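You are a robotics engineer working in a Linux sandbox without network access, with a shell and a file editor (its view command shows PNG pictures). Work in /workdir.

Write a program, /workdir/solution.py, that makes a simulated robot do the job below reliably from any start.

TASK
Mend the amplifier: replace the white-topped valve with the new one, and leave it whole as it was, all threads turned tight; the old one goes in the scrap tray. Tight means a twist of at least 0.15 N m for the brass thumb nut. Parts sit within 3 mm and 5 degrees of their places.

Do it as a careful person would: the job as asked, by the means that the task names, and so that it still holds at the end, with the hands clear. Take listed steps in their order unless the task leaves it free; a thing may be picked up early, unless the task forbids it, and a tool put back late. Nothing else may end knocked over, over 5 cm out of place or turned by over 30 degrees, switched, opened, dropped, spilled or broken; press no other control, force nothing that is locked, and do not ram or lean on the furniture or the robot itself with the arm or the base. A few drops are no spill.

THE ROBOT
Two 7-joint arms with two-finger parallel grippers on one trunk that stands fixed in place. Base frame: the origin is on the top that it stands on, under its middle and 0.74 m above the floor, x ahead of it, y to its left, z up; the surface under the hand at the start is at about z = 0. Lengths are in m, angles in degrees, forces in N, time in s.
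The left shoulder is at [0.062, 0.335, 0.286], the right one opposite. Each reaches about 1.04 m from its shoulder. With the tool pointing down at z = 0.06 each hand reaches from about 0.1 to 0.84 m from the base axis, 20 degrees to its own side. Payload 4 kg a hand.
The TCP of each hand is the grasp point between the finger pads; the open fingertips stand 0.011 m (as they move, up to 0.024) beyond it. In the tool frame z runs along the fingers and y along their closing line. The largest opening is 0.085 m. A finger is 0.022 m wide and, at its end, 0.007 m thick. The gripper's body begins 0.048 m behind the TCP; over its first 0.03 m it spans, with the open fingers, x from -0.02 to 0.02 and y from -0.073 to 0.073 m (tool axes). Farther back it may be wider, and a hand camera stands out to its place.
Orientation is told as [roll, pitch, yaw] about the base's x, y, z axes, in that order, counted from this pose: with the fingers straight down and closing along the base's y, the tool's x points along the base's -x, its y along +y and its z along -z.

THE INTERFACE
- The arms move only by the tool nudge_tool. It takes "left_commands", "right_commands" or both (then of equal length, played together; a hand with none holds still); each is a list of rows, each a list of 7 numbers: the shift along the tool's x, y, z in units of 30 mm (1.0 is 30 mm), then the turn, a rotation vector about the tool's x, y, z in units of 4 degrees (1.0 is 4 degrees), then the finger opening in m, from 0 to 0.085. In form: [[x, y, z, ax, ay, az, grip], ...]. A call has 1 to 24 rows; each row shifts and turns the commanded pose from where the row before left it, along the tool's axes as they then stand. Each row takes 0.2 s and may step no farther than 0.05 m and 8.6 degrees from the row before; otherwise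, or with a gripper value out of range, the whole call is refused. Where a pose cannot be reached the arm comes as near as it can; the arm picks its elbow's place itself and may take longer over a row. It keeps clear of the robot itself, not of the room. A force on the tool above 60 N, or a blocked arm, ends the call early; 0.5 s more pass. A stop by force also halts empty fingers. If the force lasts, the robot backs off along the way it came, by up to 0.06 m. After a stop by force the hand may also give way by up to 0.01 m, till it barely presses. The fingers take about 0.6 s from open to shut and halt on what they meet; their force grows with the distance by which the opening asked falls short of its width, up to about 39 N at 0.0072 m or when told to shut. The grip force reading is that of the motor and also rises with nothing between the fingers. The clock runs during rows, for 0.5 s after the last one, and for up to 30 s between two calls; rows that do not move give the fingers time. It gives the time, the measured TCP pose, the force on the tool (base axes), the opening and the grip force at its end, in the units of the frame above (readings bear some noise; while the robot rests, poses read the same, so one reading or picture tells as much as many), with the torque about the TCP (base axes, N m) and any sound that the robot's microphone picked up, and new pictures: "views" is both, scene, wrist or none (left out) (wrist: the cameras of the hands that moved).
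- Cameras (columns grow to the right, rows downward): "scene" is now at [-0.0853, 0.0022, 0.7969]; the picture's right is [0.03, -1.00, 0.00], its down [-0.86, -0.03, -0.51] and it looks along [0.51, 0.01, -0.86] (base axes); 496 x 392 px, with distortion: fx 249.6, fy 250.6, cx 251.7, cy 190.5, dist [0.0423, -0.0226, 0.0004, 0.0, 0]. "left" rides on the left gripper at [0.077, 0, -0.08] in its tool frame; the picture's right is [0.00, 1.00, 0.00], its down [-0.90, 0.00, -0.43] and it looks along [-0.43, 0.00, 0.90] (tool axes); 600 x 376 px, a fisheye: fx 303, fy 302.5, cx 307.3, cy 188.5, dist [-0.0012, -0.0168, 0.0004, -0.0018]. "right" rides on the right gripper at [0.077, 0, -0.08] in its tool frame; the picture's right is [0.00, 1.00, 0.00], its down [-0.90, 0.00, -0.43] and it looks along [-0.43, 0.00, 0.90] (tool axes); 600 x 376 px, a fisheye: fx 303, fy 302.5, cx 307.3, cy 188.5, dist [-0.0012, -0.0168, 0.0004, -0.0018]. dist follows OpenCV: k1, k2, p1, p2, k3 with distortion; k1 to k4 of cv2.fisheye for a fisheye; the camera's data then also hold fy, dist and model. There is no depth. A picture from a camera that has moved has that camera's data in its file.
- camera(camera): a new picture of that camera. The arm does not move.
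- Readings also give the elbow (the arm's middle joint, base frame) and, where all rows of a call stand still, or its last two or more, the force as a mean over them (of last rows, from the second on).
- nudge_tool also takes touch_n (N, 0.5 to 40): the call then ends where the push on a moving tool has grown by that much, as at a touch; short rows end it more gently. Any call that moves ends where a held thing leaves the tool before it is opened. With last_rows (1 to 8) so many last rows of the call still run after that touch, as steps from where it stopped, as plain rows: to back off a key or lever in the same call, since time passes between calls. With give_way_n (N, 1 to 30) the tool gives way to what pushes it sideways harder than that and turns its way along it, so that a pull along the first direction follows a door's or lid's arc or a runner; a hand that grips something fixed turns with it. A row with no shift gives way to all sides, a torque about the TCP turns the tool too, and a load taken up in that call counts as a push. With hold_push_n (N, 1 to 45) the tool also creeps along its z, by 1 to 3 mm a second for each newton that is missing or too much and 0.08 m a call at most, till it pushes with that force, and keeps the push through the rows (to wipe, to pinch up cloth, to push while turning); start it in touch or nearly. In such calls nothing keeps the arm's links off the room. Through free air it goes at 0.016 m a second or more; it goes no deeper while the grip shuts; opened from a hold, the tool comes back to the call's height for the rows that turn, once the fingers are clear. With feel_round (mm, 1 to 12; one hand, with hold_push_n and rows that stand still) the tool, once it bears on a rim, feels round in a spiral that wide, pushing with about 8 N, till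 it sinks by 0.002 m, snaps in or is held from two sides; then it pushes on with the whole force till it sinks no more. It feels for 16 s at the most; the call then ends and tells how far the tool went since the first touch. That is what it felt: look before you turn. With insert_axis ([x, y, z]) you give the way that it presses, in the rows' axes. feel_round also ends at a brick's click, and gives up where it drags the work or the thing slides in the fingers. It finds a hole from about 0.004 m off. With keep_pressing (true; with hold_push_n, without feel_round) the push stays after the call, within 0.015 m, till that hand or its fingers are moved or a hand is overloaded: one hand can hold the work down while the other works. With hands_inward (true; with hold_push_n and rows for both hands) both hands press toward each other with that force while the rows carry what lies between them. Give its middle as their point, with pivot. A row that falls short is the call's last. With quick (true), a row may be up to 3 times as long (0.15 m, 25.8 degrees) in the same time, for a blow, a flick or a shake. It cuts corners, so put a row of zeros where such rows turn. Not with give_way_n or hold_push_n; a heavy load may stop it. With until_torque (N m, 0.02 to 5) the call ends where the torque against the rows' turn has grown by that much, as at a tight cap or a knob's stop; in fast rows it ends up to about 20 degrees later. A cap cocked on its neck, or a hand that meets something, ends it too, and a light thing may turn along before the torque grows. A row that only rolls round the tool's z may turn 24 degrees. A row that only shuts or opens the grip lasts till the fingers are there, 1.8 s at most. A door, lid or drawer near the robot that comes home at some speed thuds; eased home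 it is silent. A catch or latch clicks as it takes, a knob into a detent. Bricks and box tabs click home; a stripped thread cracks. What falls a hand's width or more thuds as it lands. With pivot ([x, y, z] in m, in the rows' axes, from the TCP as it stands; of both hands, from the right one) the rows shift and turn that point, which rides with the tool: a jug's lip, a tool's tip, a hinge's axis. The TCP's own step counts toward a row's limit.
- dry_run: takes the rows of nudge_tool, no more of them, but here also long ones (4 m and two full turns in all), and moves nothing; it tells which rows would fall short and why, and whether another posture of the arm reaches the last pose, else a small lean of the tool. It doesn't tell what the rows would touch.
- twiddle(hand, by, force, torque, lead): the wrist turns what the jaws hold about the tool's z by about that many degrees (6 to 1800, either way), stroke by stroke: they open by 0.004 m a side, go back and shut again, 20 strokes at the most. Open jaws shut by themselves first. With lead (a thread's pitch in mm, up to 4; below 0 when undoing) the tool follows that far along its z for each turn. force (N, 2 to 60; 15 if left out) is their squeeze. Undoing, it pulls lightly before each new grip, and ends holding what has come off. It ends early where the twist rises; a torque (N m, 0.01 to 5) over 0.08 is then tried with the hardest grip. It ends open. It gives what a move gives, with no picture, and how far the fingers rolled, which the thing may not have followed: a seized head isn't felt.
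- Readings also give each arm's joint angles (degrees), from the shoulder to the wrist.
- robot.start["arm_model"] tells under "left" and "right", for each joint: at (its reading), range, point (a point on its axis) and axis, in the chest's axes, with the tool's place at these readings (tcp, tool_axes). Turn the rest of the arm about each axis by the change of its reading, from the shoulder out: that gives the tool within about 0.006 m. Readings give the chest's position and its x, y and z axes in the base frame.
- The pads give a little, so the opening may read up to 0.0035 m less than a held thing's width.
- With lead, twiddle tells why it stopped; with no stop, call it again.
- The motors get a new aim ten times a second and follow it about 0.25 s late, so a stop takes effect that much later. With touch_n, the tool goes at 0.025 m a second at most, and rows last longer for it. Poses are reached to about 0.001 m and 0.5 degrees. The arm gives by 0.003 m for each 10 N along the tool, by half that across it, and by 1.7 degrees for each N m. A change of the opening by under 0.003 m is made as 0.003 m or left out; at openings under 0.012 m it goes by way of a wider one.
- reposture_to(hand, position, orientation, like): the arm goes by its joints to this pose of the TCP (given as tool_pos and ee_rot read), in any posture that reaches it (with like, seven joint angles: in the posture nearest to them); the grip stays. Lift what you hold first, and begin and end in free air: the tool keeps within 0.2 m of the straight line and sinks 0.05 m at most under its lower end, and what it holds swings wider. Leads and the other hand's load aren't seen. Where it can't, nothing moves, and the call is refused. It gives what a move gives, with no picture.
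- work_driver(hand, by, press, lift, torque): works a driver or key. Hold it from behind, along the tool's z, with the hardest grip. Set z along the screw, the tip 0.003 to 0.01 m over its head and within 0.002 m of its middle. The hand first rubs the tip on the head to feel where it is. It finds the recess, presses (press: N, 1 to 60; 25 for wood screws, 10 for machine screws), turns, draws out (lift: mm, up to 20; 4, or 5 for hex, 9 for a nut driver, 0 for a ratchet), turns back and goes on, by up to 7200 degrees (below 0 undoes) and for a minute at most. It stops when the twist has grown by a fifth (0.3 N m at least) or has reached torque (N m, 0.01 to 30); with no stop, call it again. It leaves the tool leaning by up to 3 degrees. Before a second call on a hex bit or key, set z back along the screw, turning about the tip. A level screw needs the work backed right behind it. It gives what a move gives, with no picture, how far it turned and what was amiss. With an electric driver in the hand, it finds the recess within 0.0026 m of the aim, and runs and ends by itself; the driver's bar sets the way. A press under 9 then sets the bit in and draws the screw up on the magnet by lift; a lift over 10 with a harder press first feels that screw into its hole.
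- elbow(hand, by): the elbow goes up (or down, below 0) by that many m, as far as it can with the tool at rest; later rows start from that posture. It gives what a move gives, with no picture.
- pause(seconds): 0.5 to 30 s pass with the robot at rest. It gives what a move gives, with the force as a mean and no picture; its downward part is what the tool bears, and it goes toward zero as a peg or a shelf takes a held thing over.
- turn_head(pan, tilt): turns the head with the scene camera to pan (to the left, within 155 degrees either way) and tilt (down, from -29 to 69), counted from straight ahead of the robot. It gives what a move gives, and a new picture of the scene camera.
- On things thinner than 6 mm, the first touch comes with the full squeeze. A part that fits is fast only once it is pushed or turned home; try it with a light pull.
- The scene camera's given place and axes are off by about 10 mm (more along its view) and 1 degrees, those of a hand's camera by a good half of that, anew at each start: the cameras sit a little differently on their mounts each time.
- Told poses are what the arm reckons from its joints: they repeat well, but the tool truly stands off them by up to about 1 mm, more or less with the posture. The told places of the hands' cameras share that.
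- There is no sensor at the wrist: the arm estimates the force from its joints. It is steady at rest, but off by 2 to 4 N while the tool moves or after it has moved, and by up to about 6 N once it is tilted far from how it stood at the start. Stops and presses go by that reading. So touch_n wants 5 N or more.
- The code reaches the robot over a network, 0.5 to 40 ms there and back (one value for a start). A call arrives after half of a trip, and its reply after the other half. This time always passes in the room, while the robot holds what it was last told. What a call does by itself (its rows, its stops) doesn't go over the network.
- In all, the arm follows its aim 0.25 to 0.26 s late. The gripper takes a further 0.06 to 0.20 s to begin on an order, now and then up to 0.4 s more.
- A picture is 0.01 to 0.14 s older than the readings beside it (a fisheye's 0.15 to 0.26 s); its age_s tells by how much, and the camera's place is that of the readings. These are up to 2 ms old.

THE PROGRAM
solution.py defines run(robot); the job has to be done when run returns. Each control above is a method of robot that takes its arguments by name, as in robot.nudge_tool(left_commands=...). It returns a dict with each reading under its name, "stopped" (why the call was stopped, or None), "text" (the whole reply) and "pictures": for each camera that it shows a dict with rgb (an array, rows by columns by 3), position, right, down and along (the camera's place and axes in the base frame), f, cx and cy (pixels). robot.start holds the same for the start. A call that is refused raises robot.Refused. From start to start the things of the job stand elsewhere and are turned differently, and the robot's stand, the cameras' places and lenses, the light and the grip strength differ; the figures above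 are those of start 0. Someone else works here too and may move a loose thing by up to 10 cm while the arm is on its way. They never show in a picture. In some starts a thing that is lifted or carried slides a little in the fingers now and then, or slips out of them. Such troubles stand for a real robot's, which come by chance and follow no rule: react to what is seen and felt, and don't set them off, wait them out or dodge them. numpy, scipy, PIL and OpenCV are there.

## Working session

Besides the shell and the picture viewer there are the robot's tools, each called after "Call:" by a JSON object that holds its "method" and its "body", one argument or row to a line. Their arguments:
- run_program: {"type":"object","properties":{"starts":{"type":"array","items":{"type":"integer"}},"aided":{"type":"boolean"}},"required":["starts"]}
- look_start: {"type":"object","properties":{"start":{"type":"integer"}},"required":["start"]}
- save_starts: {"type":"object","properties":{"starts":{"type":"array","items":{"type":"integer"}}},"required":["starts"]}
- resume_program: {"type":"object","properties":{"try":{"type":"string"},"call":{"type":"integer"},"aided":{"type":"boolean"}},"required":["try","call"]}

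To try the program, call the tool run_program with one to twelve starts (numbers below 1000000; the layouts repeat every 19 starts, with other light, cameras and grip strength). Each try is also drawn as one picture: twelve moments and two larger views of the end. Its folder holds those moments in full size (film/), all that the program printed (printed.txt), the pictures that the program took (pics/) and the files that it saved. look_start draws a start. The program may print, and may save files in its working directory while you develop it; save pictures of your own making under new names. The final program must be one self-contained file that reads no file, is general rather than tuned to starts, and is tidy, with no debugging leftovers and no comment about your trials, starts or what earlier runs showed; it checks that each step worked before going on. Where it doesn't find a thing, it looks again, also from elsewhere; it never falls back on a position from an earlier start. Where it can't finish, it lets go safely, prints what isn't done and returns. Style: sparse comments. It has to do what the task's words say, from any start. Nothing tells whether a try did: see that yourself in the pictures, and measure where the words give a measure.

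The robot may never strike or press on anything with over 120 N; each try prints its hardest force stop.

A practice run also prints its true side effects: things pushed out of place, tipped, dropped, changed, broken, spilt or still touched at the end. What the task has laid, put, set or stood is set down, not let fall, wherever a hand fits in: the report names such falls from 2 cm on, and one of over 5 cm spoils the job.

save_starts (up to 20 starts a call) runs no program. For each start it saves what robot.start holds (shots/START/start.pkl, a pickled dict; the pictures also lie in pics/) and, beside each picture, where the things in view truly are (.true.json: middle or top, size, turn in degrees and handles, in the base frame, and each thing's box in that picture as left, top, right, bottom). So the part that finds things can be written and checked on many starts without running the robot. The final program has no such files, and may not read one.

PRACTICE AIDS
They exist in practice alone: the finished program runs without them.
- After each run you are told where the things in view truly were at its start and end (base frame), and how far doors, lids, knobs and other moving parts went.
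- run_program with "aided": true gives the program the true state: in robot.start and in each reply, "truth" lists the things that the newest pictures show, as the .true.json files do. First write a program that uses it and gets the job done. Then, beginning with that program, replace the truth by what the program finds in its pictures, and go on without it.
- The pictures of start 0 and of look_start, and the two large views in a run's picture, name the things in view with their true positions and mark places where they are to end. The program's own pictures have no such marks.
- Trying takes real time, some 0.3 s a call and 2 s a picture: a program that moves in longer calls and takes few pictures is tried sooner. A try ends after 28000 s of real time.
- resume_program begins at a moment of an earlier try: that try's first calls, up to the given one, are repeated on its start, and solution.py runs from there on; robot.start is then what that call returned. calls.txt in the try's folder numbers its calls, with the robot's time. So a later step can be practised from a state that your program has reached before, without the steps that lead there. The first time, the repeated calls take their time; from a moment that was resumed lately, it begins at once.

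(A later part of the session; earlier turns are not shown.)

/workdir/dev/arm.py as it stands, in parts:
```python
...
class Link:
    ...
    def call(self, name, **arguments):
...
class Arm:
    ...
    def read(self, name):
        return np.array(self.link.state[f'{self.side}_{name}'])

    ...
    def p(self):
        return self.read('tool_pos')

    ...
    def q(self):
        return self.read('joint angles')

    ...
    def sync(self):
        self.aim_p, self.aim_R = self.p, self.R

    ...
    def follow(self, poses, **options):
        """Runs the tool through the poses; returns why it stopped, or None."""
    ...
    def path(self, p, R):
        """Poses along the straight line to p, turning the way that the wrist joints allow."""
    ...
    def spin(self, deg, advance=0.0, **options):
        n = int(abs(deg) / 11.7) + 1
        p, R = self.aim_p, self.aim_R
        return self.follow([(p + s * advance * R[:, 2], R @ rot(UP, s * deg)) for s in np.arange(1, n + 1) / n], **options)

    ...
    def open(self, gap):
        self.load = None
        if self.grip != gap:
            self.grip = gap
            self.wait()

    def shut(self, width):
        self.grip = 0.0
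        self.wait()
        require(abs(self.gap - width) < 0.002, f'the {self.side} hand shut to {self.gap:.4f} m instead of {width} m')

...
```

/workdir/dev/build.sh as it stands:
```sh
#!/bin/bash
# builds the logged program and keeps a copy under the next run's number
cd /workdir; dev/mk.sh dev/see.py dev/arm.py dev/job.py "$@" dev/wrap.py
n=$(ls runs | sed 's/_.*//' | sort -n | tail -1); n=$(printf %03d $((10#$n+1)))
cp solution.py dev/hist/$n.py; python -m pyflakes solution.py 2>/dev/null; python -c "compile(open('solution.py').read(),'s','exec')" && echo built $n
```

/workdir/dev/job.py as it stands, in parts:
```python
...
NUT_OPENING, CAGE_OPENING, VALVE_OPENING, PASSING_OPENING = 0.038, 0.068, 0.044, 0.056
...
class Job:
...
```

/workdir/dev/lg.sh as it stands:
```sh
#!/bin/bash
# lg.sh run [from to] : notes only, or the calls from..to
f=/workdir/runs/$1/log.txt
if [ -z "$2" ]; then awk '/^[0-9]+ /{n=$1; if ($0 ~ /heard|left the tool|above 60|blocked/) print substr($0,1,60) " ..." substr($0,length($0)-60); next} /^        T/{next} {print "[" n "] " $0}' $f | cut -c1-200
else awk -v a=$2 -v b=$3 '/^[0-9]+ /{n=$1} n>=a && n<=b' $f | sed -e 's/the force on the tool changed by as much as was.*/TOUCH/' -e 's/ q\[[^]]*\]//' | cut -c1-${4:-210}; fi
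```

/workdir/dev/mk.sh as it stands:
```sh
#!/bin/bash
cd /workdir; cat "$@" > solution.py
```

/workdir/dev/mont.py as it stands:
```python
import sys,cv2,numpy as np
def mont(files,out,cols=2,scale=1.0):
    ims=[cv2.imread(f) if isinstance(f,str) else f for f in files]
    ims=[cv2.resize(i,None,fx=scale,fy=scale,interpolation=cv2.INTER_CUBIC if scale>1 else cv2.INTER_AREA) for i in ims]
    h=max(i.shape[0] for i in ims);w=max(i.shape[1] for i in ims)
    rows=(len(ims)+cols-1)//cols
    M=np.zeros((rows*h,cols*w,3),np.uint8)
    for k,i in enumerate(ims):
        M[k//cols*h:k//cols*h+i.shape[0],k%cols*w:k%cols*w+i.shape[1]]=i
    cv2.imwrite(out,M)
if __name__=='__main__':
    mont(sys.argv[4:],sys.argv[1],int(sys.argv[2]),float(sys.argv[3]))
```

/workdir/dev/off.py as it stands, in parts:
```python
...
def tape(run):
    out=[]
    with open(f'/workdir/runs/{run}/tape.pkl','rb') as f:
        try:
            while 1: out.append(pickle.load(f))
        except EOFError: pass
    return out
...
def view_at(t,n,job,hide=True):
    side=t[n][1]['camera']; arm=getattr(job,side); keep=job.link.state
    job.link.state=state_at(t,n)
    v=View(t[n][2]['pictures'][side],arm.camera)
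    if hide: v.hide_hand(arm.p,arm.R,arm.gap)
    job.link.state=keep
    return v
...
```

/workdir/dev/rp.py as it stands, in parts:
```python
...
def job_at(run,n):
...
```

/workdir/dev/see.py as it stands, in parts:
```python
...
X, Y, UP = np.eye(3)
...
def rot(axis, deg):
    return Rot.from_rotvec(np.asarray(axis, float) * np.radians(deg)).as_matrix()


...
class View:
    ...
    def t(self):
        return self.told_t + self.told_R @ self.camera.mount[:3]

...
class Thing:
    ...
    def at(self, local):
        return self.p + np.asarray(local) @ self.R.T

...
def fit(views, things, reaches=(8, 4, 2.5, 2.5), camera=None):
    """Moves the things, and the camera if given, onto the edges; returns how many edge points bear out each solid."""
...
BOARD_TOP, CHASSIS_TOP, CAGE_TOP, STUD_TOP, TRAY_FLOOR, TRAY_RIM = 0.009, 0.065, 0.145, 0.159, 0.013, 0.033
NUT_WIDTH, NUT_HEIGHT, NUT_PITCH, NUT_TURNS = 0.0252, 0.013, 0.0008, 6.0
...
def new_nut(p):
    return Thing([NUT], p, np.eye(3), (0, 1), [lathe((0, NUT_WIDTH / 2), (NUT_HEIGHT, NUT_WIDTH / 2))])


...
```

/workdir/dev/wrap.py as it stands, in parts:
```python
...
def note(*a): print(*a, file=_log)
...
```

```bash
cd /workdir; for s in 14 15 100 102 104 105 106 107 108 109; do echo == $s; grep -A1 "'lead'" runs/026_start$s/log.txt | sed -e 's/ q\[[^]]*\]//' | cut -c1-420; done; cat dev/off.py; cat dev/e15.py
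```

```text
== 14
394 795.6 refit_nut L {'by': 540, 'force': 30, 'torque': 0.28, 'lead': 0.8} [270.8,40.2,173.0] [0.3,-0.4,-54.8] F[-1.3,-1.3,1.9] g38.2 fingers rolled: 540.0 | strokes: 4
        T brass thumb nut [271,40,152] 67.0 0
395 834.7 refit_nut L {'by': 540, 'force': 30, 'torque': 0.28, 'lead': 0.8} [270.7,40.1,173.1] [-0.5,-1.1,45.0] F[-2.1,0.5,-0.7] g38.2 fingers rolled: 295.0 | strokes: 4 | stopped: the twist at the wrist rose to the torque asked for
        T brass thumb nut [271,40,151] 105.0 0
396 846.5 refit_nut L {'by': 540, 'force': 30, 'torque': 0.28, 'lead': 0.8} [271.0,40.4,173.2] [-0.3,-1.1,40.2] F[-1.9,-2.7,-0.7] g38.2 fingers rolled: 2.0 | strokes: 2 | stopped: the twist at the wrist rose to the torque asked for
        T brass thumb nut [271,40,151] 101.0 0
== 15
403 806.2 refit_nut L {'by': 540, 'force': 30, 'torque': 0.28, 'lead': 0.8} [271.0,39.1,172.9] [-0.4,-0.1,3.2] F[-0.6,1.0,1.8] g38.4 fingers rolled: 347.0 | strokes: 4 | stopped: the twist at the wrist rose to the torque asked for
        T brass thumb nut [271,40,151] 94.0 0
404 817.9 refit_nut L {'by': 540, 'force': 30, 'torque': 0.28, 'lead': 0.8} [271.2,39.1,172.7] [-0.3,-0.1,2.4] F[-0.4,1.1,1.0] g38.4 fingers rolled: 2.0 | strokes: 2 | stopped: the twist at the wrist rose to the torque asked for
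nut out 0.43833333333333313
== 100
411 776.0 refit_nut L {'by': 540, 'force': 30, 'torque': 0.28, 'lead': 0.8} [321.5,-9.8,175.2] [-0.4,-0.2,-52.5] F[0.3,-2.7,0.2] g38.1 fingers rolled: 540.0 | strokes: 4
        T brass thumb nut [321,-10,154] -111.0 0
--
412 822.0 refit_nut L {'by': 540, 'force': 30, 'torque': 0.28, 'lead': 0.8} [321.5,-9.3,173.7] [-0.9,0.3,-52.8] F[1.3,-1.7,0.1] g38.1 fingers rolled: 540.0 | strokes: 4
        T brass thumb nut [321,-10,153] 68.0 0
413 867.3 refit_nut L {'by': 540, 'force': 30, 'torque': 0.28, 'lead': 0.8} [321.7,-9.8,172.4] [-1.1,0.1,-52.8] F[-0.1,-1.6,1.1] g38.1 fingers rolled: 540.0 | strokes: 4
        T brass thumb nut [321,-10,152] -113.0 0
414 904.3 refit_nut L {'by': 540, 'force': 30, 'torque': 0.28, 'lead': 0.8} [321.5,-9.8,171.5] [0.2,1.3,63.6] F[-1.4,-2.6,0.5] g38.1 fingers rolled: 233.0 | strokes: 4 | stopped: the twist at the wrist rose to the torque asked for
        T brass thumb nut [321,-10,151] 3.0 0
415 916.0 refit_nut L {'by': 540, 'force': 30, 'torque': 0.28, 'lead': 0.8} [321.8,-9.5,171.3] [0.1,1.3,58.9] F[-0.1,-1.4,0.1] g38.1 fingers rolled: 2.0 | strokes: 2 | stopped: the twist at the wrist rose to the torque asked for
        T brass thumb nut [321,-10,151] -1.0 0
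== 102
451 843.9 refit_nut L {'by': 540, 'force': 30, 'torque': 0.28, 'lead': 0.8} [271.3,40.0,173.8] [-0.4,0.4,-54.0] F[-0.7,-0.1,0.5] g38.3 fingers rolled: 540.0 | strokes: 4
        T brass thumb nut [271,40,154] -51.0 0
452 889.7 refit_nut L {'by': 540, 'force': 30, 'torque': 0.28, 'lead': 0.8} [271.1,39.9,172.1] [-0.2,0.3,-53.8] F[0.3,0.4,0.4] g38.0 fingers rolled: 540.0 | strokes: 4
        T brass thumb nut [271,40,153] 127.0 0
453 935.5 refit_nut L {'by': 540, 'force': 30, 'torque': 0.28, 'lead': 0.8} [271.0,39.7,170.7] [0.3,0.4,-54.4] F[0.9,-0.6,-0.3] g38.0 fingers rolled: 540.0 | strokes: 4
        T brass thumb nut [271,40,152] -54.0 0
454 962.9 refit_nut L {'by': 540, 'force': 30, 'torque': 0.28, 'lead': 0.8} [270.8,39.8,170.1] [0.4,0.2,-20.7] F[0.7,0.8,1.0] g38.0 fingers rolled: 191.0 | strokes: 3 | stopped: the twist at the wrist rose to the torque asked for
        T brass thumb nut [271,40,151] 100.0 0
455 974.7 refit_nut L {'by': 540, 'force': 30, 'torque': 0.28, 'lead': 0.8} [271.1,39.8,169.9] [0.2,0.2,-25.6] F[0.6,-0.1,0.0] g38.3 fingers rolled: 1.0 | strokes: 2 | stopped: the twist at the wrist rose to the torque asked for
        T brass thumb nut [271,40,151] 96.0 0
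== 104
402 786.7 refit_nut L {'by': 540, 'force': 30, 'torque': 0.28, 'lead': 0.8} [220.5,-10.1,175.2] [0.1,-0.3,-65.5] F[-1.1,-0.6,-1.0] g38.4 fingers rolled: 540.0 | strokes: 4
        T brass thumb nut [221,-10,154] -132.0 0
403 832.4 refit_nut L {'by': 540, 'force': 30, 'torque': 0.28, 'lead': 0.8} [220.8,-9.9,175.1] [-0.6,-0.5,-66.0] F[-0.5,-1.0,-0.2] g38.4 fingers rolled: 540.0 | strokes: 4
        T brass thumb nut [221,-10,153] 51.0 0
404 877.5 refit_nut L {'by': 540, 'force': 30, 'torque': 0.28, 'lead': 0.8} [220.9,-9.8,174.6] [-0.9,-0.5,-66.2] F[-1.2,-0.7,0.5] g38.4 fingers rolled: 540.0 | strokes: 4
        T brass thumb nut [221,-10,152] -127.0 0
405 904.9 refit_nut L {'by': 540, 'force': 30, 'torque': 0.28, 'lead': 0.8} [221.1,-10.1,174.3] [-0.9,-0.5,-56.9] F[1.2,0.8,0.2] g38.4 fingers rolled: 192.0 | strokes: 3 | stopped: the twist at the wrist rose to the torque asked for
        T brass thumb nut [221,-10,151] 3.0 0
406 916.4 refit_nut L {'by': 540, 'force': 30, 'torque': 0.28, 'lead': 0.8} [221.0,-10.2,174.2] [-0.6,-0.5,-61.4] F[-0.1,0.6,-1.1] g38.4 fingers rolled: 2.0 | strokes: 2 | stopped: the twist at the wrist rose to the torque asked for
        T brass thumb nut [221,-10,151] -1.0 0
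== 105
396 764.3 refit_nut L {'by': 540, 'force': 30, 'torque': 0.28, 'lead': 0.8} [271.2,39.4,173.5] [0.3,0.3,-54.1] F[0.9,-0.6,0.0] g38.7 fingers rolled: 540.0 | strokes: 4
        T brass thumb nut [271,40,154] -71.0 0
397 809.9 refit_nut L {'by': 540, 'force': 30, 'torque': 0.28, 'lead': 0.8} [271.2,39.6,172.7] [0.6,0.1,-54.4] F[0.4,-0.8,-1.5] g38.7 fingers rolled: 540.0 | strokes: 4
        T brass thumb nut [271,40,153] 109.0 0
398 856.5 refit_nut L {'by': 540, 'force': 30, 'torque': 0.28, 'lead': 0.8} [270.8,39.3,171.6] [1.1,0.3,-54.3] F[-0.3,-1.0,-0.2] g38.7 fingers rolled: 540.0 | strokes: 4
        T black valve cage [271,40,105] -90.0 0
--
399 883.4 refit_nut L {'by': 540, 'force': 30, 'torque': 0.28, 'lead': 0.8} [270.4,39.8,171.6] [0.6,-0.1,-20.1] F[0.4,0.1,-0.3] g39.0 fingers rolled: 192.0 | strokes: 3 | stopped: the twist at the wrist rose to the torque asked for
        T brass thumb nut [271,40,151] 99.0 0
400 895.6 refit_nut L {'by': 540, 'force': 30, 'torque': 0.28, 'lead': 0.8} [270.7,40.2,171.4] [0.1,0.0,-29.6] F[-0.6,-0.1,-0.2] g38.4 fingers rolled: 1.0 | strokes: 2 | stopped: the twist at the wrist rose to the torque asked for
        T brass thumb nut [271,40,151] 93.0 0
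== 106
394 767.4 refit_nut L {'by': 540, 'force': 30, 'torque': 0.28, 'lead': 0.8} [271.3,-59.5,174.5] [-0.7,0.0,-61.6] F[-0.1,0.3,2.4] g38.1 fingers rolled: 540.0 | strokes: 4
        T brass thumb nut [271,-60,153] -150.0 0
395 812.9 refit_nut L {'by': 540, 'force': 30, 'torque': 0.28, 'lead': 0.8} [271.7,-59.9,173.4] [-0.7,-0.1,-62.2] F[-2.1,-1.4,1.8] g38.1 fingers rolled: 540.0 | strokes: 4
        T brass thumb nut [271,-60,151] 29.0 0
396 835.0 refit_nut L {'by': 540, 'force': 30, 'torque': 0.28, 'lead': 0.8} [271.8,-60.3,173.1] [0.7,0.4,97.7] F[0.0,-0.6,2.6] g38.1 fingers rolled: 17.0 | strokes: 2 | stopped: the twist at the wrist rose to the torque asked for
        T brass thumb nut [271,-60,151] 7.0 0
397 846.8 refit_nut L {'by': 540, 'force': 30, 'torque': 0.28, 'lead': 0.8} [271.6,-60.4,172.9] [0.4,0.3,92.2] F[-1.3,0.3,3.7] g38.1 fingers rolled: 2.0 | strokes: 2 | stopped: the twist at the wrist rose to the torque asked for
        T brass thumb nut [271,-60,151] 3.0 0
== 107
385 735.6 refit_nut L {'by': 540, 'force': 30, 'torque': 0.28, 'lead': 0.8} [220.9,-10.3,174.2] [0.0,0.1,-65.1] F[1.1,1.1,0.2] g38.0 fingers rolled: 540.0 | strokes: 4
        T black valve cage [220,-10,105] -90.0 0
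--
386 781.4 refit_nut L {'by': 540, 'force': 30, 'torque': 0.28, 'lead': 0.8} [220.8,-10.3,172.6] [0.5,0.5,-64.7] F[1.6,0.6,0.9] g38.0 fingers rolled: 540.0 | strokes: 4
        T brass thumb nut [221,-10,153] 25.0 0
387 827.7 refit_nut L {'by': 540, 'force': 30, 'torque': 0.28, 'lead': 0.8} [220.7,-10.3,171.4] [0.7,0.5,-65.4] F[0.2,0.3,-0.7] g38.0 fingers rolled: 540.0 | strokes: 4
        T good [220,24,97] -90.0 0
--
388 854.8 refit_nut L {'by': 540, 'force': 30, 'torque': 0.28, 'lead': 0.8} [220.9,-10.5,171.3] [0.8,0.1,-26.2] F[1.0,0.8,1.0] g38.0 fingers rolled: 191.0 | strokes: 3 | stopped: the twist at the wrist rose to the torque asked for
        T valve [220,-44,97] -89.0 0
--
389 866.6 refit_nut L {'by': 540, 'force': 30, 'torque': 0.28, 'lead': 0.8} [220.7,-10.2,171.1] [0.4,0.1,-30.9] F[0.6,1.5,-0.5] g38.0 fingers rolled: 2.0 | strokes: 2 | stopped: the twist at the wrist rose to the torque asked for
        T brass thumb nut [220,-10,151] 0.0 0
== 108
421 791.9 refit_nut L {'by': 540, 'force': 30, 'torque': 0.28, 'lead': 0.8} [270.8,-110.2,174.7] [0.5,-0.1,-65.0] F[0.8,-1.2,-1.0] g38.3 fingers rolled: 540.0 | strokes: 4
        T brass thumb nut [271,-110,154] 139.0 0
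422 837.5 refit_nut L {'by': 540, 'force': 30, 'torque': 0.28, 'lead': 0.8} [271.1,-110.4,173.3] [0.0,-0.3,-64.9] F[-0.6,-1.1,-1.6] g38.0 fingers rolled: 540.0 | strokes: 4
        T brass thumb nut [271,-110,153] -37.0 0
423 883.4 refit_nut L {'by': 540, 'force': 30, 'torque': 0.28, 'lead': 0.8} [271.0,-110.2,172.3] [0.2,-0.6,-65.0] F[1.6,-0.6,-2.0] g38.0 fingers rolled: 540.0 | strokes: 4
        T brass thumb nut [271,-110,152] 143.0 0
424 909.0 refit_nut L {'by': 540, 'force': 30, 'torque': 0.28, 'lead': 0.8} [271.3,-110.0,172.0] [-0.4,-0.5,46.7] F[1.0,-1.0,-0.8] g38.0 fingers rolled: 117.0 | strokes: 3 | stopped: the twist at the wrist rose to the torque asked for
        T brass thumb nut [271,-110,151] 16.0 0
425 921.1 refit_nut L {'by': 540, 'force': 30, 'torque': 0.28, 'lead': 0.8} [271.0,-110.3,171.8] [-0.2,-0.5,41.9] F[1.2,-1.1,-1.4] g38.0 fingers rolled: 1.0 | strokes: 2 | stopped: the twist at the wrist rose to the torque asked for
        T brass thumb nut [271,-110,151] 11.0 0
== 109
372 725.8 refit_nut L {'by': 540, 'force': 30, 'torque': 0.28, 'lead': 0.8} [270.0,40.8,174.4] [0.1,-0.1,-55.0] F[0.6,-0.1,-0.6] g38.4 fingers rolled: 540.0 | strokes: 4
        T brass thumb nut [271,40,154] 3.0 0
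373 771.3 refit_nut L {'by': 540, 'force': 30, 'torque': 0.28, 'lead': 0.8} [270.1,40.5,172.5] [-0.1,-0.2,-55.4] F[0.0,0.0,-0.2] g38.4 fingers rolled: 540.0 | strokes: 4
        T brass thumb nut [271,40,153] -176.0 0
374 817.5 refit_nut L {'by': 540, 'force': 30, 'torque': 0.28, 'lead': 0.8} [270.1,41.3,171.7] [-0.6,-0.4,-55.5] F[-0.1,-0.1,0.6] g38.4 fingers rolled: 540.0 | strokes: 4
        T brass thumb nut [271,40,152] 4.0 0
375 854.9 refit_nut L {'by': 540, 'force': 30, 'torque': 0.28, 'lead': 0.8} [270.6,40.6,170.9] [-0.2,0.3,43.6] F[-0.2,0.6,-0.5] g38.4 fingers rolled: 243.0 | strokes: 4 | stopped: the twist at the wrist rose to the torque asked for
        T brass thumb nut [271,40,151] 103.0 0
376 866.7 refit_nut L {'by': 540, 'force': 30, 'torque': 0.28, 'lead': 0.8} [270.9,40.9,170.7] [0.0,0.3,37.4] F[-1.4,-0.5,0.1] g38.4 fingers rolled: 2.0 | strokes: 2 | stopped: the twist at the wrist rose to the torque asked for
        T brass thumb nut [271,40,151] 98.0 0
import sys,pickle,cv2,numpy as np
sys.path.insert(0,'/workdir/dev')
from mont import mont
np.set_printoptions(precision=4,suppress=True,linewidth=200)
note=print
for _f in ('see','arm','job'): exec(compile(open(f'/workdir/dev/{_f}.py').read(),_f+'.py','exec'))
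def tape(run):
    out=[]
    with open(f'/workdir/runs/{run}/tape.pkl','rb') as f:
        try:
            while 1: out.append(pickle.load(f))
        except EOFError: pass
    return out
class End(BaseException): pass
class Fake:
    class Refused(Exception): pass
    def __init__(s,run,upto=10**9):
        s.t=tape(run); s.start=s.t[0]; s.n=0; s.upto=upto
    def __getattr__(s,name):
        def call(**kw):
            s.n+=1
            if s.n>=len(s.t) or s.n>s.upto: raise End
            if s.t[s.n][0]!=name: print('mismatch',s.n,name,s.t[s.n][0]); raise End
            return s.t[s.n][2]
        return call
def state_at(t,n):
    st=dict(t[0])
    for c in t[1:n+1]: st.update(c[2])
    return st
def view_at(t,n,job,hide=True):
    side=t[n][1]['camera']; arm=getattr(job,side); keep=job.link.state
    job.link.state=state_at(t,n)
    v=View(t[n][2]['pictures'][side],arm.camera)
    if hide: v.hide_hand(arm.p,arm.R,arm.gap)
    job.link.state=keep
    return v
def draw(view,things,k=3,crop=None,reach=2.5,mask=True,gamma=0.7):
    im=np.clip(view.raw*view.camera.gain,0,255); im=(255*(im/255)**gamma).astype(np.uint8)[...,::-1].copy()
    if mask: im[view.open==0]=im[view.open==0]//2+np.uint8([0,0,60])
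    im=cv2.resize(im,None,fx=k,fy=k,interpolation=cv2.INTER_CUBIC)
    P=lambda q:tuple(int(x) for x in np.round((q+0.5)*k-0.5))
    for t in things:
        for s in t.solids:
            for q in view.project(t.at(s.outline((view.t-t.p)@t.R)[0])): cv2.circle(im,P(q),1,(0,0,255),-1)
            for q in edges(view,t,s,reach)[1]: cv2.circle(im,P(q),1,(0,255,0),-1)
    if crop is not None:
        c,r=crop; x,y=P(view.project(np.array(c))); r*=k
        im=cv2.copyMakeBorder(im,r,r,r,r,0)[max(y,0):max(y,0)+2*r,max(x,0):max(x,0)+2*r]
    return im

def experiment(robot):
    job = Job(robot); arm = job.right
    job.amp = new_amplifier(np.array([0.271, 0.040, 0]), 0); arm.grip = arm.gap
    valve = job.seat(-0.034 * Y)
    def shots():
        for x, z, tilt in ((-0.05, 0.2, 0), (-0.06, 0.17, 0), (-0.03, 0.2, 12)):
            p = valve.p * [1, 1, 0] + [x, 0, z]
            arm.cross(p, rot(Y, -tilt) @ DOWN, 0.2, within=0.01); arm.picture()
    shots()
    R = job.across(arm)
    job.reach_for(arm, valve.at([0, 0, GLASS_GRIP]), R, VALVE_OPENING, 0.07, 'v')
    arm.shut(GLASS_WIDTH); arm.picture()
    for k in range(3):
        arm.line(arm.aim_p, rot(UP, -3) @ arm.aim_R); r = job.link.state; note(arm.read('wrist_torque'), arm.read('ee_rot')); arm.picture()
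    arm.open(VALVE_OPENING); arm.back_off(0.07)
    shots()
```

```bash
cd /workdir; dev/lg.sh 026_start105 378 396 330; dev/lg.sh 026_start101 404 418 330; ls runs/026_start101; cat runs/026_start101/printed.txt
```

```text
378  sight_amplifier.look_round.look.picture L 
best [0.3004 0.04   0.0325 0.0754] [0.42 0.42 0.42 0.42 0.42 0.42]
amp [0.2719 0.0399 0.    ] 0.0825362070192818 [0.42 0.41]
379 697.0 refit_nut.start_nut.travel L24  [271.9,40.2,215.5] [0.0,-0.1,-140.3] F[0.9,0.1,1.3] g25.6 
        T brass thumb nut [272,41,196] 87.0 0
380 698.5 refit_nut.start_nut.travel L5  [271.8,40.1,210.0] [0.0,-0.2,-102.1] F[0.6,-0.4,-0.5] g25.6 
        T brass thumb nut [272,41,191] 125.0 0
381 699.4 refit_nut.start_nut.move L2  [271.4,40.8,193.0] [0.0,-0.2,-102.2] F[0.2,-1.7,0.5] g25.6 
        T brass thumb nut [272,41,174] 125.0 0
382 700.1 refit_nut.start_nut.move.arrive L1  [272.1,39.2,194.8] [-0.1,0.3,-102.2] F[-0.5,-0.7,-0.9] g25.6 
        T brass thumb nut [272,40,176] 125.0 1
383 700.9 refit_nut.start_nut.move.arrive L1  [271.9,41.0,193.4] [-0.1,-0.2,-102.1] F[-0.1,-0.6,-1.1] g25.6 
        T brass thumb nut [272,42,174] 125.0 0
384 701.6 refit_nut.start_nut.move.arrive L1  [271.5,39.0,194.8] [0.0,-0.2,-102.2] F[-0.1,-0.4,-1.6] g25.6 
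        T brass thumb nut [272,40,175] 125.0 0
385 705.2 refit_nut.start_nut.feel L16 {'touch_n': 6} [271.0,39.3,175.6] [-0.1,-0.2,-102.2] F[0.1,-0.9,1.7] g25.6 stopped in row 15 (left hand): TOUCH
        T brass thumb nut [271,40,156] 125.0 0
386 706.4 refit_nut.start_nut.feel L3 {'touch_n': 6} [271.0,39.3,175.6] [-0.1,-0.2,-102.2] F[0.2,-1.0,1.9] g25.6 stopped in row 3 (left hand): TOUCH
387 713.8 refit_nut.start_nut.stroke.spin L23 {'hold_push_n': 4} [271.5,39.8,175.0] [-0.2,-0.1,-6.2] F[-2.7,2.6,1.5] g25.6 
        T brass thumb nut [271,40,156] -138.0 0
388 715.1 refit_nut.start_nut.open.wait L1  [271.5,39.7,175.0] [-0.2,-0.1,-6.2] F[-1.0,-0.3,-1.8] g37.8 
389 720.0 refit_nut.spin L21  [272.0,39.4,173.5] [0.0,0.3,-124.8] F[0.3,-1.9,-0.2] g37.8 
390 721.2 refit_nut.arrive L3  [271.8,39.4,175.7] [0.2,-0.2,-102.2] F[0.9,-1.1,1.1] g37.8 
391 722.3 refit_nut.shut.wait L1  [271.1,39.6,175.5] [0.0,-0.2,-102.2] F[-0.9,-1.1,1.2] g25.6 
        T black valve cage [272,40,105] -90.0 0
392 725.0 refit_nut.stroke.spin L23 {'until_torque': 0.15} [271.1,40.1,175.4] [0.2,-0.2,144.9] F[-0.1,-0.2,0.3] g25.6 stopped in row 12 (left hand): the torque grew by the amount asked; the commanded pose is now the measured one
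        T brass thumb nut [271,40,155] 109.0 0
393 726.0 refit_nut.open.wait L1  [271.2,40.1,175.4] [0.2,-0.2,144.9] F[1.3,0.0,0.1] g38.4 
394 727.1 refit_nut.spin L3  [271.3,40.2,175.3] [0.1,-0.1,121.4] F[-0.7,-0.7,-0.3] g38.4 
395 727.8 refit_nut.arrive L1  [271.4,39.4,175.1] [0.1,-0.2,125.7] F[-0.5,-0.3,0.0] g38.4 
396 764.3 refit_nut L {'by': 540, 'force': 30, 'torque': 0.28, 'lead': 0.8} [271.2,39.4,173.5] [0.3,0.3,-54.1] F[0.9,-0.6,0.0] g38.7 fingers rolled: 540.0 | strokes: 4
        T brass thumb nut [271,40,154] -71.0 0
404 770.8 refit_nut.open.wait L1  [220.7,-10.3,173.7] [-0.1,-0.2,-17.3] F[0.3,-2.7,-0.9] g38.3 
405 775.3 refit_nut.spin L20  [220.9,-10.2,173.6] [0.2,0.0,-148.7] F[0.8,-1.2,-2.2] g38.3 
406 776.8 refit_nut.arrive L5  [220.3,-10.6,172.5] [0.0,0.2,-113.0] F[-0.7,-0.8,0.4] g38.3 
407 777.7 refit_nut.shut.wait L1  [220.5,-10.6,172.5] [0.0,0.2,-113.1] F[1.0,-1.1,-0.2] g25.7 
408 783.3 refit_nut.stroke.spin L23 {'until_torque': 0.15} [220.8,-10.4,172.0] [0.0,0.0,-17.6] F[3.0,-2.2,-1.7] g25.7 
        T brass thumb nut [221,-10,152] 83.0 0
409 784.4 refit_nut.open.wait L1  [220.4,-10.7,172.7] [0.0,0.0,-17.2] F[1.0,-2.6,-1.4] g37.5 
410 786.7 refit_nut.spin L9  [220.3,-11.0,172.6] [0.1,0.1,79.1] F[0.3,-1.8,-2.3] g37.5 
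411 788.2 refit_nut.arrive L5  [220.1,-10.5,172.1] [-0.2,-0.1,114.8] F[1.1,0.3,-0.3] g37.5 
412 804.2 refit_nut L {'by': 540, 'force': 30, 'torque': 0.28, 'lead': 0.8} [221.1,-10.3,171.9] [-0.2,-0.4,1.3] F[1.8,-2.2,-0.7] g38.3 fingers rolled: 99.0 | strokes: 3 | stopped: the twist at the wrist rose to the torque asked for
        T brass thumb nut [221,-10,151] 5.0 0
413 830.4 refit_nut L {'by': 540, 'force': 30, 'torque': 0.28, 'lead': 0.8} [220.9,-10.0,172.3] [-0.4,0.2,62.3] F[-0.1,-0.3,-1.6] g38.3 fingers rolled: 111.0 | strokes: 4 | stopped: the twist at the wrist rose to the torque asked for
414 844.2 refit_nut L {'by': 540, 'force': 30, 'torque': 0.28, 'lead': 0.8} [220.8,-9.9,172.0] [-0.2,0.4,88.9] F[0.8,-1.1,-1.2] g38.3 fingers rolled: 31.0 | strokes: 2 | stopped: the twist at the wrist rose to the torque asked for
        T brass thumb nut [221,-10,151] 4.0 0
415 857.3 refit_nut L {'by': 540, 'force': 30, 'torque': 0.28, 'lead': 0.8} [220.9,-10.0,171.9] [-0.2,0.4,61.4] F[0.5,-1.6,-0.7] g38.3 fingers rolled: 22.0 | strokes: 2 | stopped: the twist at the wrist rose to the torque asked for
416 870.9 refit_nut L {'by': 540, 'force': 30, 'torque': 0.28, 'lead': 0.8} [221.4,-9.9,171.8] [-0.2,0.4,28.6] F[1.0,-1.9,-2.0] g38.3 fingers rolled: 28.0 | strokes: 2 | stopped: the twist at the wrist rose to the torque asked for
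417 895.0 refit_nut L {'by': 540, 'force': 30, 'torque': 0.28, 'lead': 0.8} [220.8,-10.0,172.2] [-0.2,0.0,-61.1] F[-0.6,-0.7,-1.8] g38.3 fingers rolled: 78.0 | strokes: 4 | stopped: the twist at the wrist rose to the torque asked for
        T brass thumb nut [221,-10,151] 3.0 0
TROUBLE the nut did not come tight
418 896.3 recover L4  [221.1,-9.5,222.7] [-0.2,-0.1,-61.1] F[2.9,-1.9,-1.5] g38.3 
calls.txt
film
film.png
log.txt
pics
printed.txt
solution.py
tape.pkl
refit_nut: the nut did not come tight
Done.
```

```bash
cd /workdir; for s in 14 15 100 101 102 104 105 106 107 108 109; do echo $s $(grep "T brass" runs/026_start$s/log.txt | sed -n '1p;$p'); done; tail -32 runs/026_start108/calls.txt | cut -c1-150 | head -20
cat > dev/e16.py <<'E'

def experiment(robot):
    job = Job(robot); arm = job.left; arm.grip = arm.gap
    def tq(tag):
        r = job.link.call('pause', seconds=1.0); note('   ', tag, arm.read('wrist_torque'), arm.read('ft_force'), arm.read('ee_rot'), arm.q[6], arm.read('gripper_force'))
    tq('open'); tq('open')
    arm.shut(NUT_WIDTH); tq('shut')
    for k in range(16):
        arm.spin(1.0); tq(f'+{k + 1}')
    arm.open(NUT_OPENING); tq('open'); tq('open')
E
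dev/build.sh dev/e16.py
```

```text
14 T brass thumb nut [271,40,152] -90.0 0 T brass thumb nut [271,40,151] 101.0 0
15 T brass thumb nut [271,40,152] -90.0 0 T brass thumb nut [271,40,151] 94.0 0
100 T brass thumb nut [321,-10,152] -90.0 0 T brass thumb nut [321,-10,151] -1.0 0
101 T brass thumb nut [221,-10,152] -90.0 0 T brass thumb nut [221,-10,151] 0.0 0
102 T brass thumb nut [271,40,152] -90.0 0 T brass thumb nut [271,40,151] 96.0 0
104 T brass thumb nut [221,-10,152] -90.0 0 T brass thumb nut [221,-10,151] -1.0 0
105 T brass thumb nut [271,40,152] -90.0 0 T brass thumb nut [271,40,151] 93.0 0
106 T brass thumb nut [271,-60,152] -90.0 0 T brass thumb nut [271,-60,151] 3.0 0
107 T brass thumb nut [221,-10,152] -90.0 0 T brass thumb nut [220,-10,151] 0.0 0
108 T brass thumb nut [271,-110,152] -90.0 0 T brass thumb nut [271,-110,151] 11.0 0
109 T brass thumb nut [271,40,152] -90.0 0 T brass thumb nut [271,40,151] 98.0 0
402 716.0 s pause
403 716.0 s camera
404 721.4 s nudge_tool
405 722.4 s pause
406 722.4 s camera
407 725.1 s nudge_tool
408 726.0 s nudge_tool
409 726.7 s nudge_tool
410 730.5 s nudge_tool
411 731.9 s nudge_tool
412 739.3 s nudge_tool
413 740.6 s nudge_tool
414 745.6 s nudge_tool
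415 746.5 s nudge_tool
416 747.4 s nudge_tool
417 752.3 s nudge_tool
418 753.2 s nudge_tool
419 754.8 s nudge_tool
420 755.5 s nudge_tool
421 791.9 s twiddle
built 027
```

Call:
{"method": "resume_program", "body": {
  "try": "runs/026_start108",
  "call": 425,
  "aided": true
}}

```text
start 108: the program ran to its end; ended at 968 s after 39 calls; force stops 0; side effects: none; picture: runs/027_start108/film.png
truly, at the start (base frame, m): black valve cage middle [0.271, -0.11, 0.105], turned -90.0 degrees; valve middle [0.271, -0.076, 0.097], turned -90.0 degrees; valve middle [0.292, -0.354, 0.025], turned -151.0 degrees; brass thumb nut middle [0.271, -0.11, 0.152], turned -90.0 degrees; white-topped valve middle [0.271, -0.144, 0.097], turned -90.0 degrees; scrap tray top [0.235, 0.095, 0.013], turned -90.0 degrees; valve amplifier middle [0.299, -0.11, 0.084], turned -90.0 degrees; amplifier leaflet middle [0.546, -0.141, 0.133], turned -88.0 degrees
truly, at the end (base frame, m): black valve cage middle [0.271, -0.11, 0.105], turned -90.0 degrees; valve middle [0.271, -0.076, 0.097], turned -90.0 degrees; valve middle [0.271, -0.144, 0.097], turned -91.0 degrees; brass thumb nut middle [0.271, -0.11, 0.151], turned 5.0 degrees; white-topped valve middle [0.233, 0.093, 0.028], turned 6.0 degrees; scrap tray top [0.235, 0.095, 0.013], turned -90.0 degrees; valve amplifier middle [0.299, -0.11, 0.084], turned -90.0 degrees; blue parts board middle [0.295, -0.11, 0.013], turned -90.0 degrees; scrap tray middle [0.235, 0.095, 0.021], turned -90.0 degrees; amplifier leaflet middle [0.546, -0.141, 0.133], turned -88.0 degrees
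```

```bash
cd /workdir; grep -v "^[0-9]" runs/027_start108/log.txt | cut -c1-200
```

```text
        T black valve cage [271,-110,105] -90.0 0
        T good [271,-76,97] -90.0 0
        T valve [271,-144,97] -91.0 0
        T brass thumb nut [271,-110,151] 11.0 0
        T white-topped valve [233,93,28] 6.0 93
        T valve amplifier [299,-110,84] -90.0 0
        T blue parts board [295,-110,13] -90.0 0
        T scrap tray [235,95,21] -90.0 0
    open [-0.02  0.07 -0.01] [ 1.3 -1.1 -1.5] [-0.2 -0.5 41.9] 55.0 0.1
    open [-0.03  0.07 -0.01] [ 1.2 -1.1 -1.5] [-0.2 -0.5 41.9] 55.0 0.2
    shut [0.09 0.13 0.05] [ 1.2 -1.5 -1.5] [-0.3 -0.6 41.8] 54.9 42.4
    +1 [-0.29  0.05  0.11] [ 1.2 -0.4 -1.7] [-0.3 -0.6 41. ] 55.6 41.8
    +2 [-0.25  0.11  0.08] [ 1.1 -0.2 -2.4] [-0.2 -0.6 40.2] 56.4 41.6
    +3 [-0.17 -0.02  0.15] [ 0.6 -0.6 -2.8] [-0.2 -0.6 39.2] 57.3 42.0
        T brass thumb nut [271,-110,151] 10.0 0
    +4 [-0.17 -0.07  0.22] [ 0.   0.9 -0.7] [-0.2 -0.5 38.2] 58.1 42.0
    +5 [-0.25 -0.05  0.24] [ 0.2 -0.3 -1.9] [-0.2 -0.5 37.3] 58.9 41.9
    +6 [-0.22 -0.14  0.24] [-0.2 -0.8 -2.3] [-0.2 -0.5 36.5] 59.6 42.1
        T brass thumb nut [271,-110,151] 9.0 0
    +7 [0.31 0.04 0.31] [ 0.6 -1.5 -1. ] [-0.2 -0.5 35.2] 60.8 42.2
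        T brass thumb nut [271,-110,151] 8.0 0
    +8 [0.31 0.05 0.32] [ 0.7 -1.5 -1.5] [-0.1 -0.5 34.4] 61.4 41.8
    +9 [0.29 0.18 0.29] [ 1.5 -1.5 -2.3] [-0.1 -0.5 33.3] 62.4 42.0
        T brass thumb nut [271,-110,151] 7.0 0
    +10 [-0.11  0.06  0.22] [ 0.7  0.9 -1.3] [-0.1 -0.5 32.5] 63.1 41.9
        T brass thumb nut [271,-110,151] 6.0 0
    +11 [0.32 0.13 0.22] [ 1.1 -1.1 -5.1] [-0.1 -0.4 31.4] 64.1 41.3
    +12 [0.3  0.07 0.27] [ 0.9 -0.7 -4.1] [-0.1 -0.5 30.2] 65.1 41.7
    +13 [0.31 0.03 0.28] [ 0.6 -1.1 -4.3] [-0.1 -0.4 29.3] 65.8 42.1
    +14 [0.17 0.   0.37] [ 0.5 -1.5 -5.4] [-0.1 -0.4 28.5] 66.6 41.8
        T brass thumb nut [271,-110,151] 5.0 0
    +15 [ 0.03 -0.09  0.2 ] [-0.2  0.3 -2.3] [-0.1 -0.4 27.2] 67.6 42.2
    +16 [-0.03 -0.24  0.21] [-0.6 -2.  -4.9] [-0.1 -0.4 26.3] 68.4 42.2
    open [-0.02 -0.32  0.09] [-2.   0.2 -0.2] [-0.1 -0.5 25.8] 68.9 0.0
    open [-0.01 -0.31  0.08] [-2.   0.2 -0.2] [-0.1 -0.5 25.8] 68.8 0.0
cpu 0.894527584
```

```bash
cd /workdir; grep -l "torque'" runs/0[01]*/log.txt runs/0[01]*/printed.txt 2>/dev/null | head -30; grep -h -o "'force': [0-9]*, 'torque': [0-9.]*" runs/*/log.txt | sort | uniq -c; grep -l crack runs/*/log.txt runs/*/printed.txt; grep -n "torque" dev/e*.py | cut -c1-200
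```

```text
runs/003_start0/printed.txt
     97 'force': 30, 'torque': 0.28
dev/e15.py:15:        arm.line(arm.aim_p, rot(UP, -3) @ arm.aim_R); r = job.link.state; note(arm.read('wrist_torque'), arm.read('ee_rot')); arm.picture()
dev/e16.py:5:        r = job.link.call('pause', seconds=1.0); note('   ', tag, arm.read('wrist_torque'), arm.read('ft_force'), arm.read('ee_rot'), arm.q[6], arm.read('gripper_force'))
dev/e3.py:22:            r = a.nudge([[0, 0, 0, 0, 0, -6, 0.0]] * m, until_torque=0.4 if k else 1.0); b.show(f'turn{k}', 'right')
dev/e9.py:3:    r = b.call('twiddle', hand='right', by=360, force=30, torque=0.28, lead=0.8); a.sync(); a.show('tw'); a.shot('t'); b.tr('nut')
dev/e9.py:4:    r = b.call('twiddle', hand='right', by=90, force=30, torque=0.28, lead=0.8); a.sync(); a.show('tw'); a.shot('t'); b.tr('nut')
```

```bash
cd /workdir; cat > dev/e16.py <<'E'

def experiment(robot):
    job = Job(robot); arm = job.left; arm.grip = arm.gap
    def tq(tag):
        r = job.link.call('pause', seconds=1.0)
        y = [t['yaw'] for t in r['truth'] if 'nut' in t['name']]
        note('   ', tag, arm.read('wrist_torque')[2], arm.read('ee_rot')[2], y, arm.read('gripper_force'))
    for k in range(4): arm.spin(2.0); tq('free+')
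    for k in range(4): arm.spin(-2.0); tq('free-')
    arm.shut(NUT_WIDTH); tq('shut')
    for k in range(16):
        arm.spin(-2.0); tq(f'-{2 * k + 2}')
    for k in range(22):
        arm.spin(2.0); tq(f'+{2 * k + 2}')
    arm.open(NUT_OPENING); tq('open')
    for torque in (0.28, 0.35, 0.45, 0.6):
        r = job.link.call('twiddle', hand='left', by=60, force=30, torque=torque, lead=0.8); arm.sync(); arm.grip = arm.gap
        note('  tw', torque, r['fingers rolled'], r['stopped'], r.get('heard')); tq('after')
E
dev/build.sh dev/e16.py
```

```text
built 028
```

Call:
{"method": "resume_program", "body": {
  "try": "runs/026_start108",
  "call": 425,
  "aided": true
}}

```text
start 108: the program ran to its end; ended at 1084 s after 104 calls; force stops 0; side effects: none; picture: runs/028_start108/film.png
truly, at the start (base frame, m): black valve cage middle [0.271, -0.11, 0.105], turned -90.0 degrees; valve middle [0.271, -0.076, 0.097], turned -90.0 degrees; valve middle [0.292, -0.354, 0.025], turned -151.0 degrees; brass thumb nut middle [0.271, -0.11, 0.152], turned -90.0 degrees; white-topped valve middle [0.271, -0.144, 0.097], turned -90.0 degrees; scrap tray top [0.235, 0.095, 0.013], turned -90.0 degrees; valve amplifier middle [0.299, -0.11, 0.084], turned -90.0 degrees; amplifier leaflet middle [0.546, -0.141, 0.133], turned -88.0 degrees
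truly, at the end (base frame, m): black valve cage middle [0.271, -0.11, 0.105], turned -90.0 degrees; valve middle [0.271, -0.076, 0.097], turned -90.0 degrees; valve middle [0.271, -0.144, 0.097], turned -91.0 degrees; brass thumb nut middle [0.271, -0.11, 0.151], turned 5.0 degrees; white-topped valve middle [0.233, 0.093, 0.028], turned 6.0 degrees; scrap tray top [0.235, 0.095, 0.013], turned -90.0 degrees; valve amplifier middle [0.299, -0.11, 0.084], turned -90.0 degrees; blue parts board middle [0.295, -0.11, 0.013], turned -90.0 degrees; scrap tray middle [0.235, 0.095, 0.021], turned -90.0 degrees; amplifier leaflet middle [0.546, -0.141, 0.133], turned -88.0 degrees
```

```bash
cd /workdir; grep -v "^[0-9]" runs/028_start108/log.txt | grep -v "   T " | cut -c1-200; grep heard runs/028_start108/log.txt
```

```text
    free+ 0.16 40.0 [11.0] 0.2
    free+ 0.03 38.0 [11.0] 0.0
    free+ 0.12 35.8 [11.0] 0.0
    free+ -0.03 33.8 [11.0] 0.1
    free- -0.01 35.8 [11.0] 0.0
    free- 0.03 37.7 [11.0] 0.1
    free- 0.21 39.9 [11.0] 0.1
    free- 0.11 41.8 [11.0] 0.1
    shut 0.01 41.8 [11.0] 41.9
    -2 0.07 43.6 [12.0] 42.1
    -4 0.08 45.6 [14.0] 41.9
    -6 0.15 47.7 [16.0] 41.7
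    -8 0.02 49.5 [17.0] 41.3
    -10 -0.01 51.6 [19.0] 42.1
    -12 -0.07 53.6 [21.0] 41.9
    -14 0.02 55.5 [23.0] 42.0
    -16 -0.04 57.7 [25.0] 41.8
    -18 -0.06 59.7 [27.0] 41.5
    -20 -0.05 61.6 [29.0] 41.8
    -22 -0.08 63.8 [31.0] 42.1
    -24 -0.1 65.8 [34.0] 41.9
    -26 -0.06 67.7 [35.0] 41.9
    -28 -0.01 69.6 [37.0] 42.2
    -30 -0.01 71.7 [39.0] 41.6
    -32 0.07 73.9 [42.0] 41.8
    +2 -0.05 71.8 [40.0] 41.8
    +4 0.01 69.8 [38.0] 41.4
    +6 0.22 67.8 [36.0] 41.4
    +8 0.15 66.2 [35.0] 42.1
    +10 0.14 64.3 [33.0] 41.8
    +12 0.29 62.0 [31.0] 41.2
    +14 0.21 60.1 [29.0] 42.1
    +16 0.11 58.2 [27.0] 42.4
    +18 0.03 56.3 [26.0] 41.3
    +20 0.09 54.1 [24.0] 41.8
    +22 0.06 52.3 [22.0] 41.3
    +24 0.09 50.2 [20.0] 41.8
    +26 0.17 48.1 [19.0] 42.1
    +28 0.2 46.3 [17.0] 41.9
    +30 0.15 44.3 [16.0] 41.8
    +32 0.16 42.2 [14.0] 42.1
    +34 0.14 40.3 [13.0] 41.5
    +36 0.07 38.1 [11.0] 42.0
    +38 0.24 36.4 [10.0] 42.2
    +40 0.37 34.2 [8.0] 42.1
    +42 0.24 32.5 [7.0] 42.3
    +44 0.1 30.2 [6.0] 41.9
    open -0.06 29.7 [6.0] 0.0
  tw 0.28 21.0 the twist at the wrist rose to the torque asked for None
    after 0.11 2.4 [6.0] 0.0
  tw 0.35 60.0 None None
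    after -0.08 -57.6 [5.0] 0.1
  tw 0.45 60.0 None None
    after 0.04 -55.6 [5.0] 0.1
  tw 0.6 60.0 None None
    after 0.16 -54.4 [5.0] 0.0
cpu 0.465542907
```

```bash
cd /workdir; cat > dev/t20.py <<'E'
exec(open('/workdir/dev/rp.py').read())
import sys
from multiprocessing import Pool
def one(run):
    t=tape(run); out=[]
    g=[c[2]['left_gripper_force'] for c in t[1:] if 'left_gripper_force' in c[2]]
    pics=[i for i,c in enumerate(t) if i and c[0]=='camera']
    lines=open(f'/workdir/runs/{run}/log.txt').read().split('\n')
    n=0; at=[]
    for l in lines:
        if l[:1].isdigit(): n=int(l.split()[0])
        if l.startswith('nut [') and float(l.split()[-1])>0.4: at.append(n)
    for n in at:
        j=job_at(run,n); two=[p for p in pics if p<=n][-2:]
        views=[view_at(t,p,j) for p in two]
        nut=new_nut(j.amp.at([0,0,CAGE_TOP])); nut.free=[0,1,2]
        fit(views,[nut]); out.append((n,round(1000*float(nut.p[2]),2)))
    return run,max(g),out
runs=sorted(os.path.basename(p) for p in glob.glob('/workdir/runs/02[46]_*'))
with Pool(4) as p:
    for r in p.imap(one,runs): print(r)
E
nproc; time python dev/t20.py 2>&1 | grep -v mismatch
```

```text
2
('024_start13', 38.4, [(109, 145.9), (448, 146.03)])
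('024_start14', 0.3, [])
('024_start15', 0.2, [])
('024_start16', 39.4, [(58, 146.4), (387, 146.2)])
('024_start17', 40.4, [(59, 146.09), (410, 146.01)])
('024_start18', 38.4, [(58, 145.44), (394, 145.53)])
('024_start6', 36.4, [(58, 146.33), (387, 146.04)])
('024_start7', 29.5, [(58, 145.38), (382, 145.2)])
('024_start9', 37.5, [(58, 146.16), (436, 146.0)])
('026_start100', 40.6, [(60, 145.78), (423, 145.66)])
('026_start101', 32.6, [(58, 146.26), (427, 146.21), (447, 146.22)])
('026_start102', 35.5, [(58, 145.46), (465, 145.38)])
('026_start103', 35.4, [(58, 146.25)])
('026_start104', 33.6, [(58, 146.42), (416, 146.28)])
('026_start105', 33.8, [(58, 146.4), (410, 146.49)])
('026_start106', 40.5, [(58, 145.78), (405, 145.56)])
('026_start107', 36.6, [(58, 145.91), (398, 146.2)])
('026_start108', 42.4, [(60, 145.36), (432, 145.34)])
('026_start109', 32.7, [(58, 146.3), (384, 146.36), (392, 146.25)])
('026_start14', 31.4, [(58, 145.69), (404, 145.79)])
('026_start15', 31.5, [(58, 145.46), (414, 145.04)])
real	6m50.795s
user	13m21.981s
sys	0m4.516s
```

```bash
cd /workdir; cat > dev/e16.py <<'E'

def experiment(robot):
    job = Job(robot); arm = job.left; arm.grip = arm.gap
    def tq(tag):
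        a = arm.read('wrist_torque')[2]
        r = job.link.call('pause', seconds=1.0)
        y = [(t['yaw'], t['centre']) for t in r['truth'] if 'nut' in t['name'] or 'valve amp' in t['name']]
        note('   ', tag, a, arm.read('wrist_torque')[2], arm.read('ee_rot')[2], y, arm.read('gripper_force'))
    for rate, n in ((1, 12), (2, 10), (4, 6), (8, 4), (12, 4), (22, 3)):
        arm.shut(NUT_WIDTH); tq('shut')
        p, R = arm.aim_p, arm.aim_R
        s = arm.follow([(p, R @ rot(UP, rate * (k + 1))) for k in range(n)]); tq(f'{rate} {s}')
        arm.open(NUT_OPENING); arm.spin(-rate * n); tq('open')
E
dev/build.sh dev/e16.py
```

```text
built 029
```

Call:
{"method": "resume_program", "body": {
  "try": "runs/026_start108",
  "call": 425,
  "aided": true
}}

```text
start 108: the program ran to its end; ended at 979 s after 42 calls; force stops 0; side effects: none; picture: runs/029_start108/film.png
truly, at the start (base frame, m): black valve cage middle [0.271, -0.11, 0.105], turned -90.0 degrees; valve middle [0.271, -0.076, 0.097], turned -90.0 degrees; valve middle [0.292, -0.354, 0.025], turned -151.0 degrees; brass thumb nut middle [0.271, -0.11, 0.152], turned -90.0 degrees; white-topped valve middle [0.271, -0.144, 0.097], turned -90.0 degrees; scrap tray top [0.235, 0.095, 0.013], turned -90.0 degrees; valve amplifier middle [0.299, -0.11, 0.084], turned -90.0 degrees; amplifier leaflet middle [0.546, -0.141, 0.133], turned -88.0 degrees
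truly, at the end (base frame, m): black valve cage middle [0.271, -0.11, 0.105], turned -90.0 degrees; valve middle [0.271, -0.076, 0.097], turned -90.0 degrees; valve middle [0.271, -0.144, 0.097], turned -91.0 degrees; brass thumb nut middle [0.271, -0.11, 0.151], turned 5.0 degrees; white-topped valve middle [0.233, 0.093, 0.028], turned 6.0 degrees; scrap tray top [0.235, 0.095, 0.013], turned -90.0 degrees; valve amplifier middle [0.299, -0.11, 0.084], turned -90.0 degrees; blue parts board middle [0.295, -0.11, 0.013], turned -90.0 degrees; scrap tray middle [0.235, 0.095, 0.021], turned -90.0 degrees; amplifier leaflet middle [0.546, -0.141, 0.133], turned -88.0 degrees
```

```bash
cd /workdir; grep -v "^[0-9]" runs/029_start108/log.txt | grep -v "   T " | cut -c1-200; grep heard runs/029_start108/log.txt
```

```text
    shut 0.0 -0.05 41.8 [(11.0, [0.271, -0.11, 0.151]), (-90.0, [0.299, -0.11, 0.084])] 41.7
    1 None 0.52 0.39 30.3 [(6.0, [0.271, -0.11, 0.151]), (-90.0, [0.299, -0.11, 0.084])] 41.5
    open 0.04 0.04 41.8 [(6.0, [0.271, -0.11, 0.151]), (-90.0, [0.299, -0.11, 0.084])] 0.1
    shut 0.13 0.05 41.6 [(6.0, [0.271, -0.11, 0.151]), (-90.0, [0.299, -0.11, 0.084])] 42.2
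    2 None 0.36 0.21 22.2 [(6.0, [0.271, -0.11, 0.151]), (-90.0, [0.299, -0.11, 0.084])] 41.8
    open 0.07 0.06 41.9 [(6.0, [0.271, -0.11, 0.151]), (-90.0, [0.299, -0.11, 0.084])] 0.0
    shut 0.1 0.03 41.7 [(6.0, [0.271, -0.11, 0.151]), (-90.0, [0.299, -0.11, 0.084])] 41.8
    4 None 0.38 0.18 17.9 [(6.0, [0.271, -0.11, 0.151]), (-90.0, [0.299, -0.11, 0.084])] 41.7
    open 0.06 0.06 41.8 [(6.0, [0.271, -0.11, 0.151]), (-90.0, [0.299, -0.11, 0.084])] 0.0
    shut -0.04 -0.16 41.7 [(6.0, [0.271, -0.11, 0.151]), (-90.0, [0.299, -0.11, 0.084])] 42.0
    8 None -0.12 -0.19 9.9 [(6.0, [0.271, -0.11, 0.151]), (-90.0, [0.299, -0.11, 0.084])] 42.3
    open 0.1 0.09 41.9 [(6.0, [0.271, -0.11, 0.151]), (-90.0, [0.299, -0.11, 0.084])] 0.0
    shut 0.03 0.01 41.7 [(6.0, [0.271, -0.11, 0.151]), (-90.0, [0.299, -0.11, 0.084])] 42.4
    12 None 0.48 0.28 -6.0 [(5.0, [0.271, -0.11, 0.151]), (-90.0, [0.299, -0.11, 0.084])] 41.6
    open -0.02 0.07 41.9 [(5.0, [0.271, -0.11, 0.151]), (-90.0, [0.299, -0.11, 0.084])] 0.1
    shut 0.14 0.09 41.8 [(5.0, [0.271, -0.11, 0.151]), (-90.0, [0.299, -0.11, 0.084])] 41.8
    22 None 0.24 0.08 -24.0 [(5.0, [0.271, -0.11, 0.151]), (-90.0, [0.299, -0.11, 0.084])] 42.2
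    open -0.11 -0.11 42.0 [(5.0, [0.271, -0.11, 0.151]), (-90.0, [0.299, -0.11, 0.084])] 0.0
cpu 0.400676724
```

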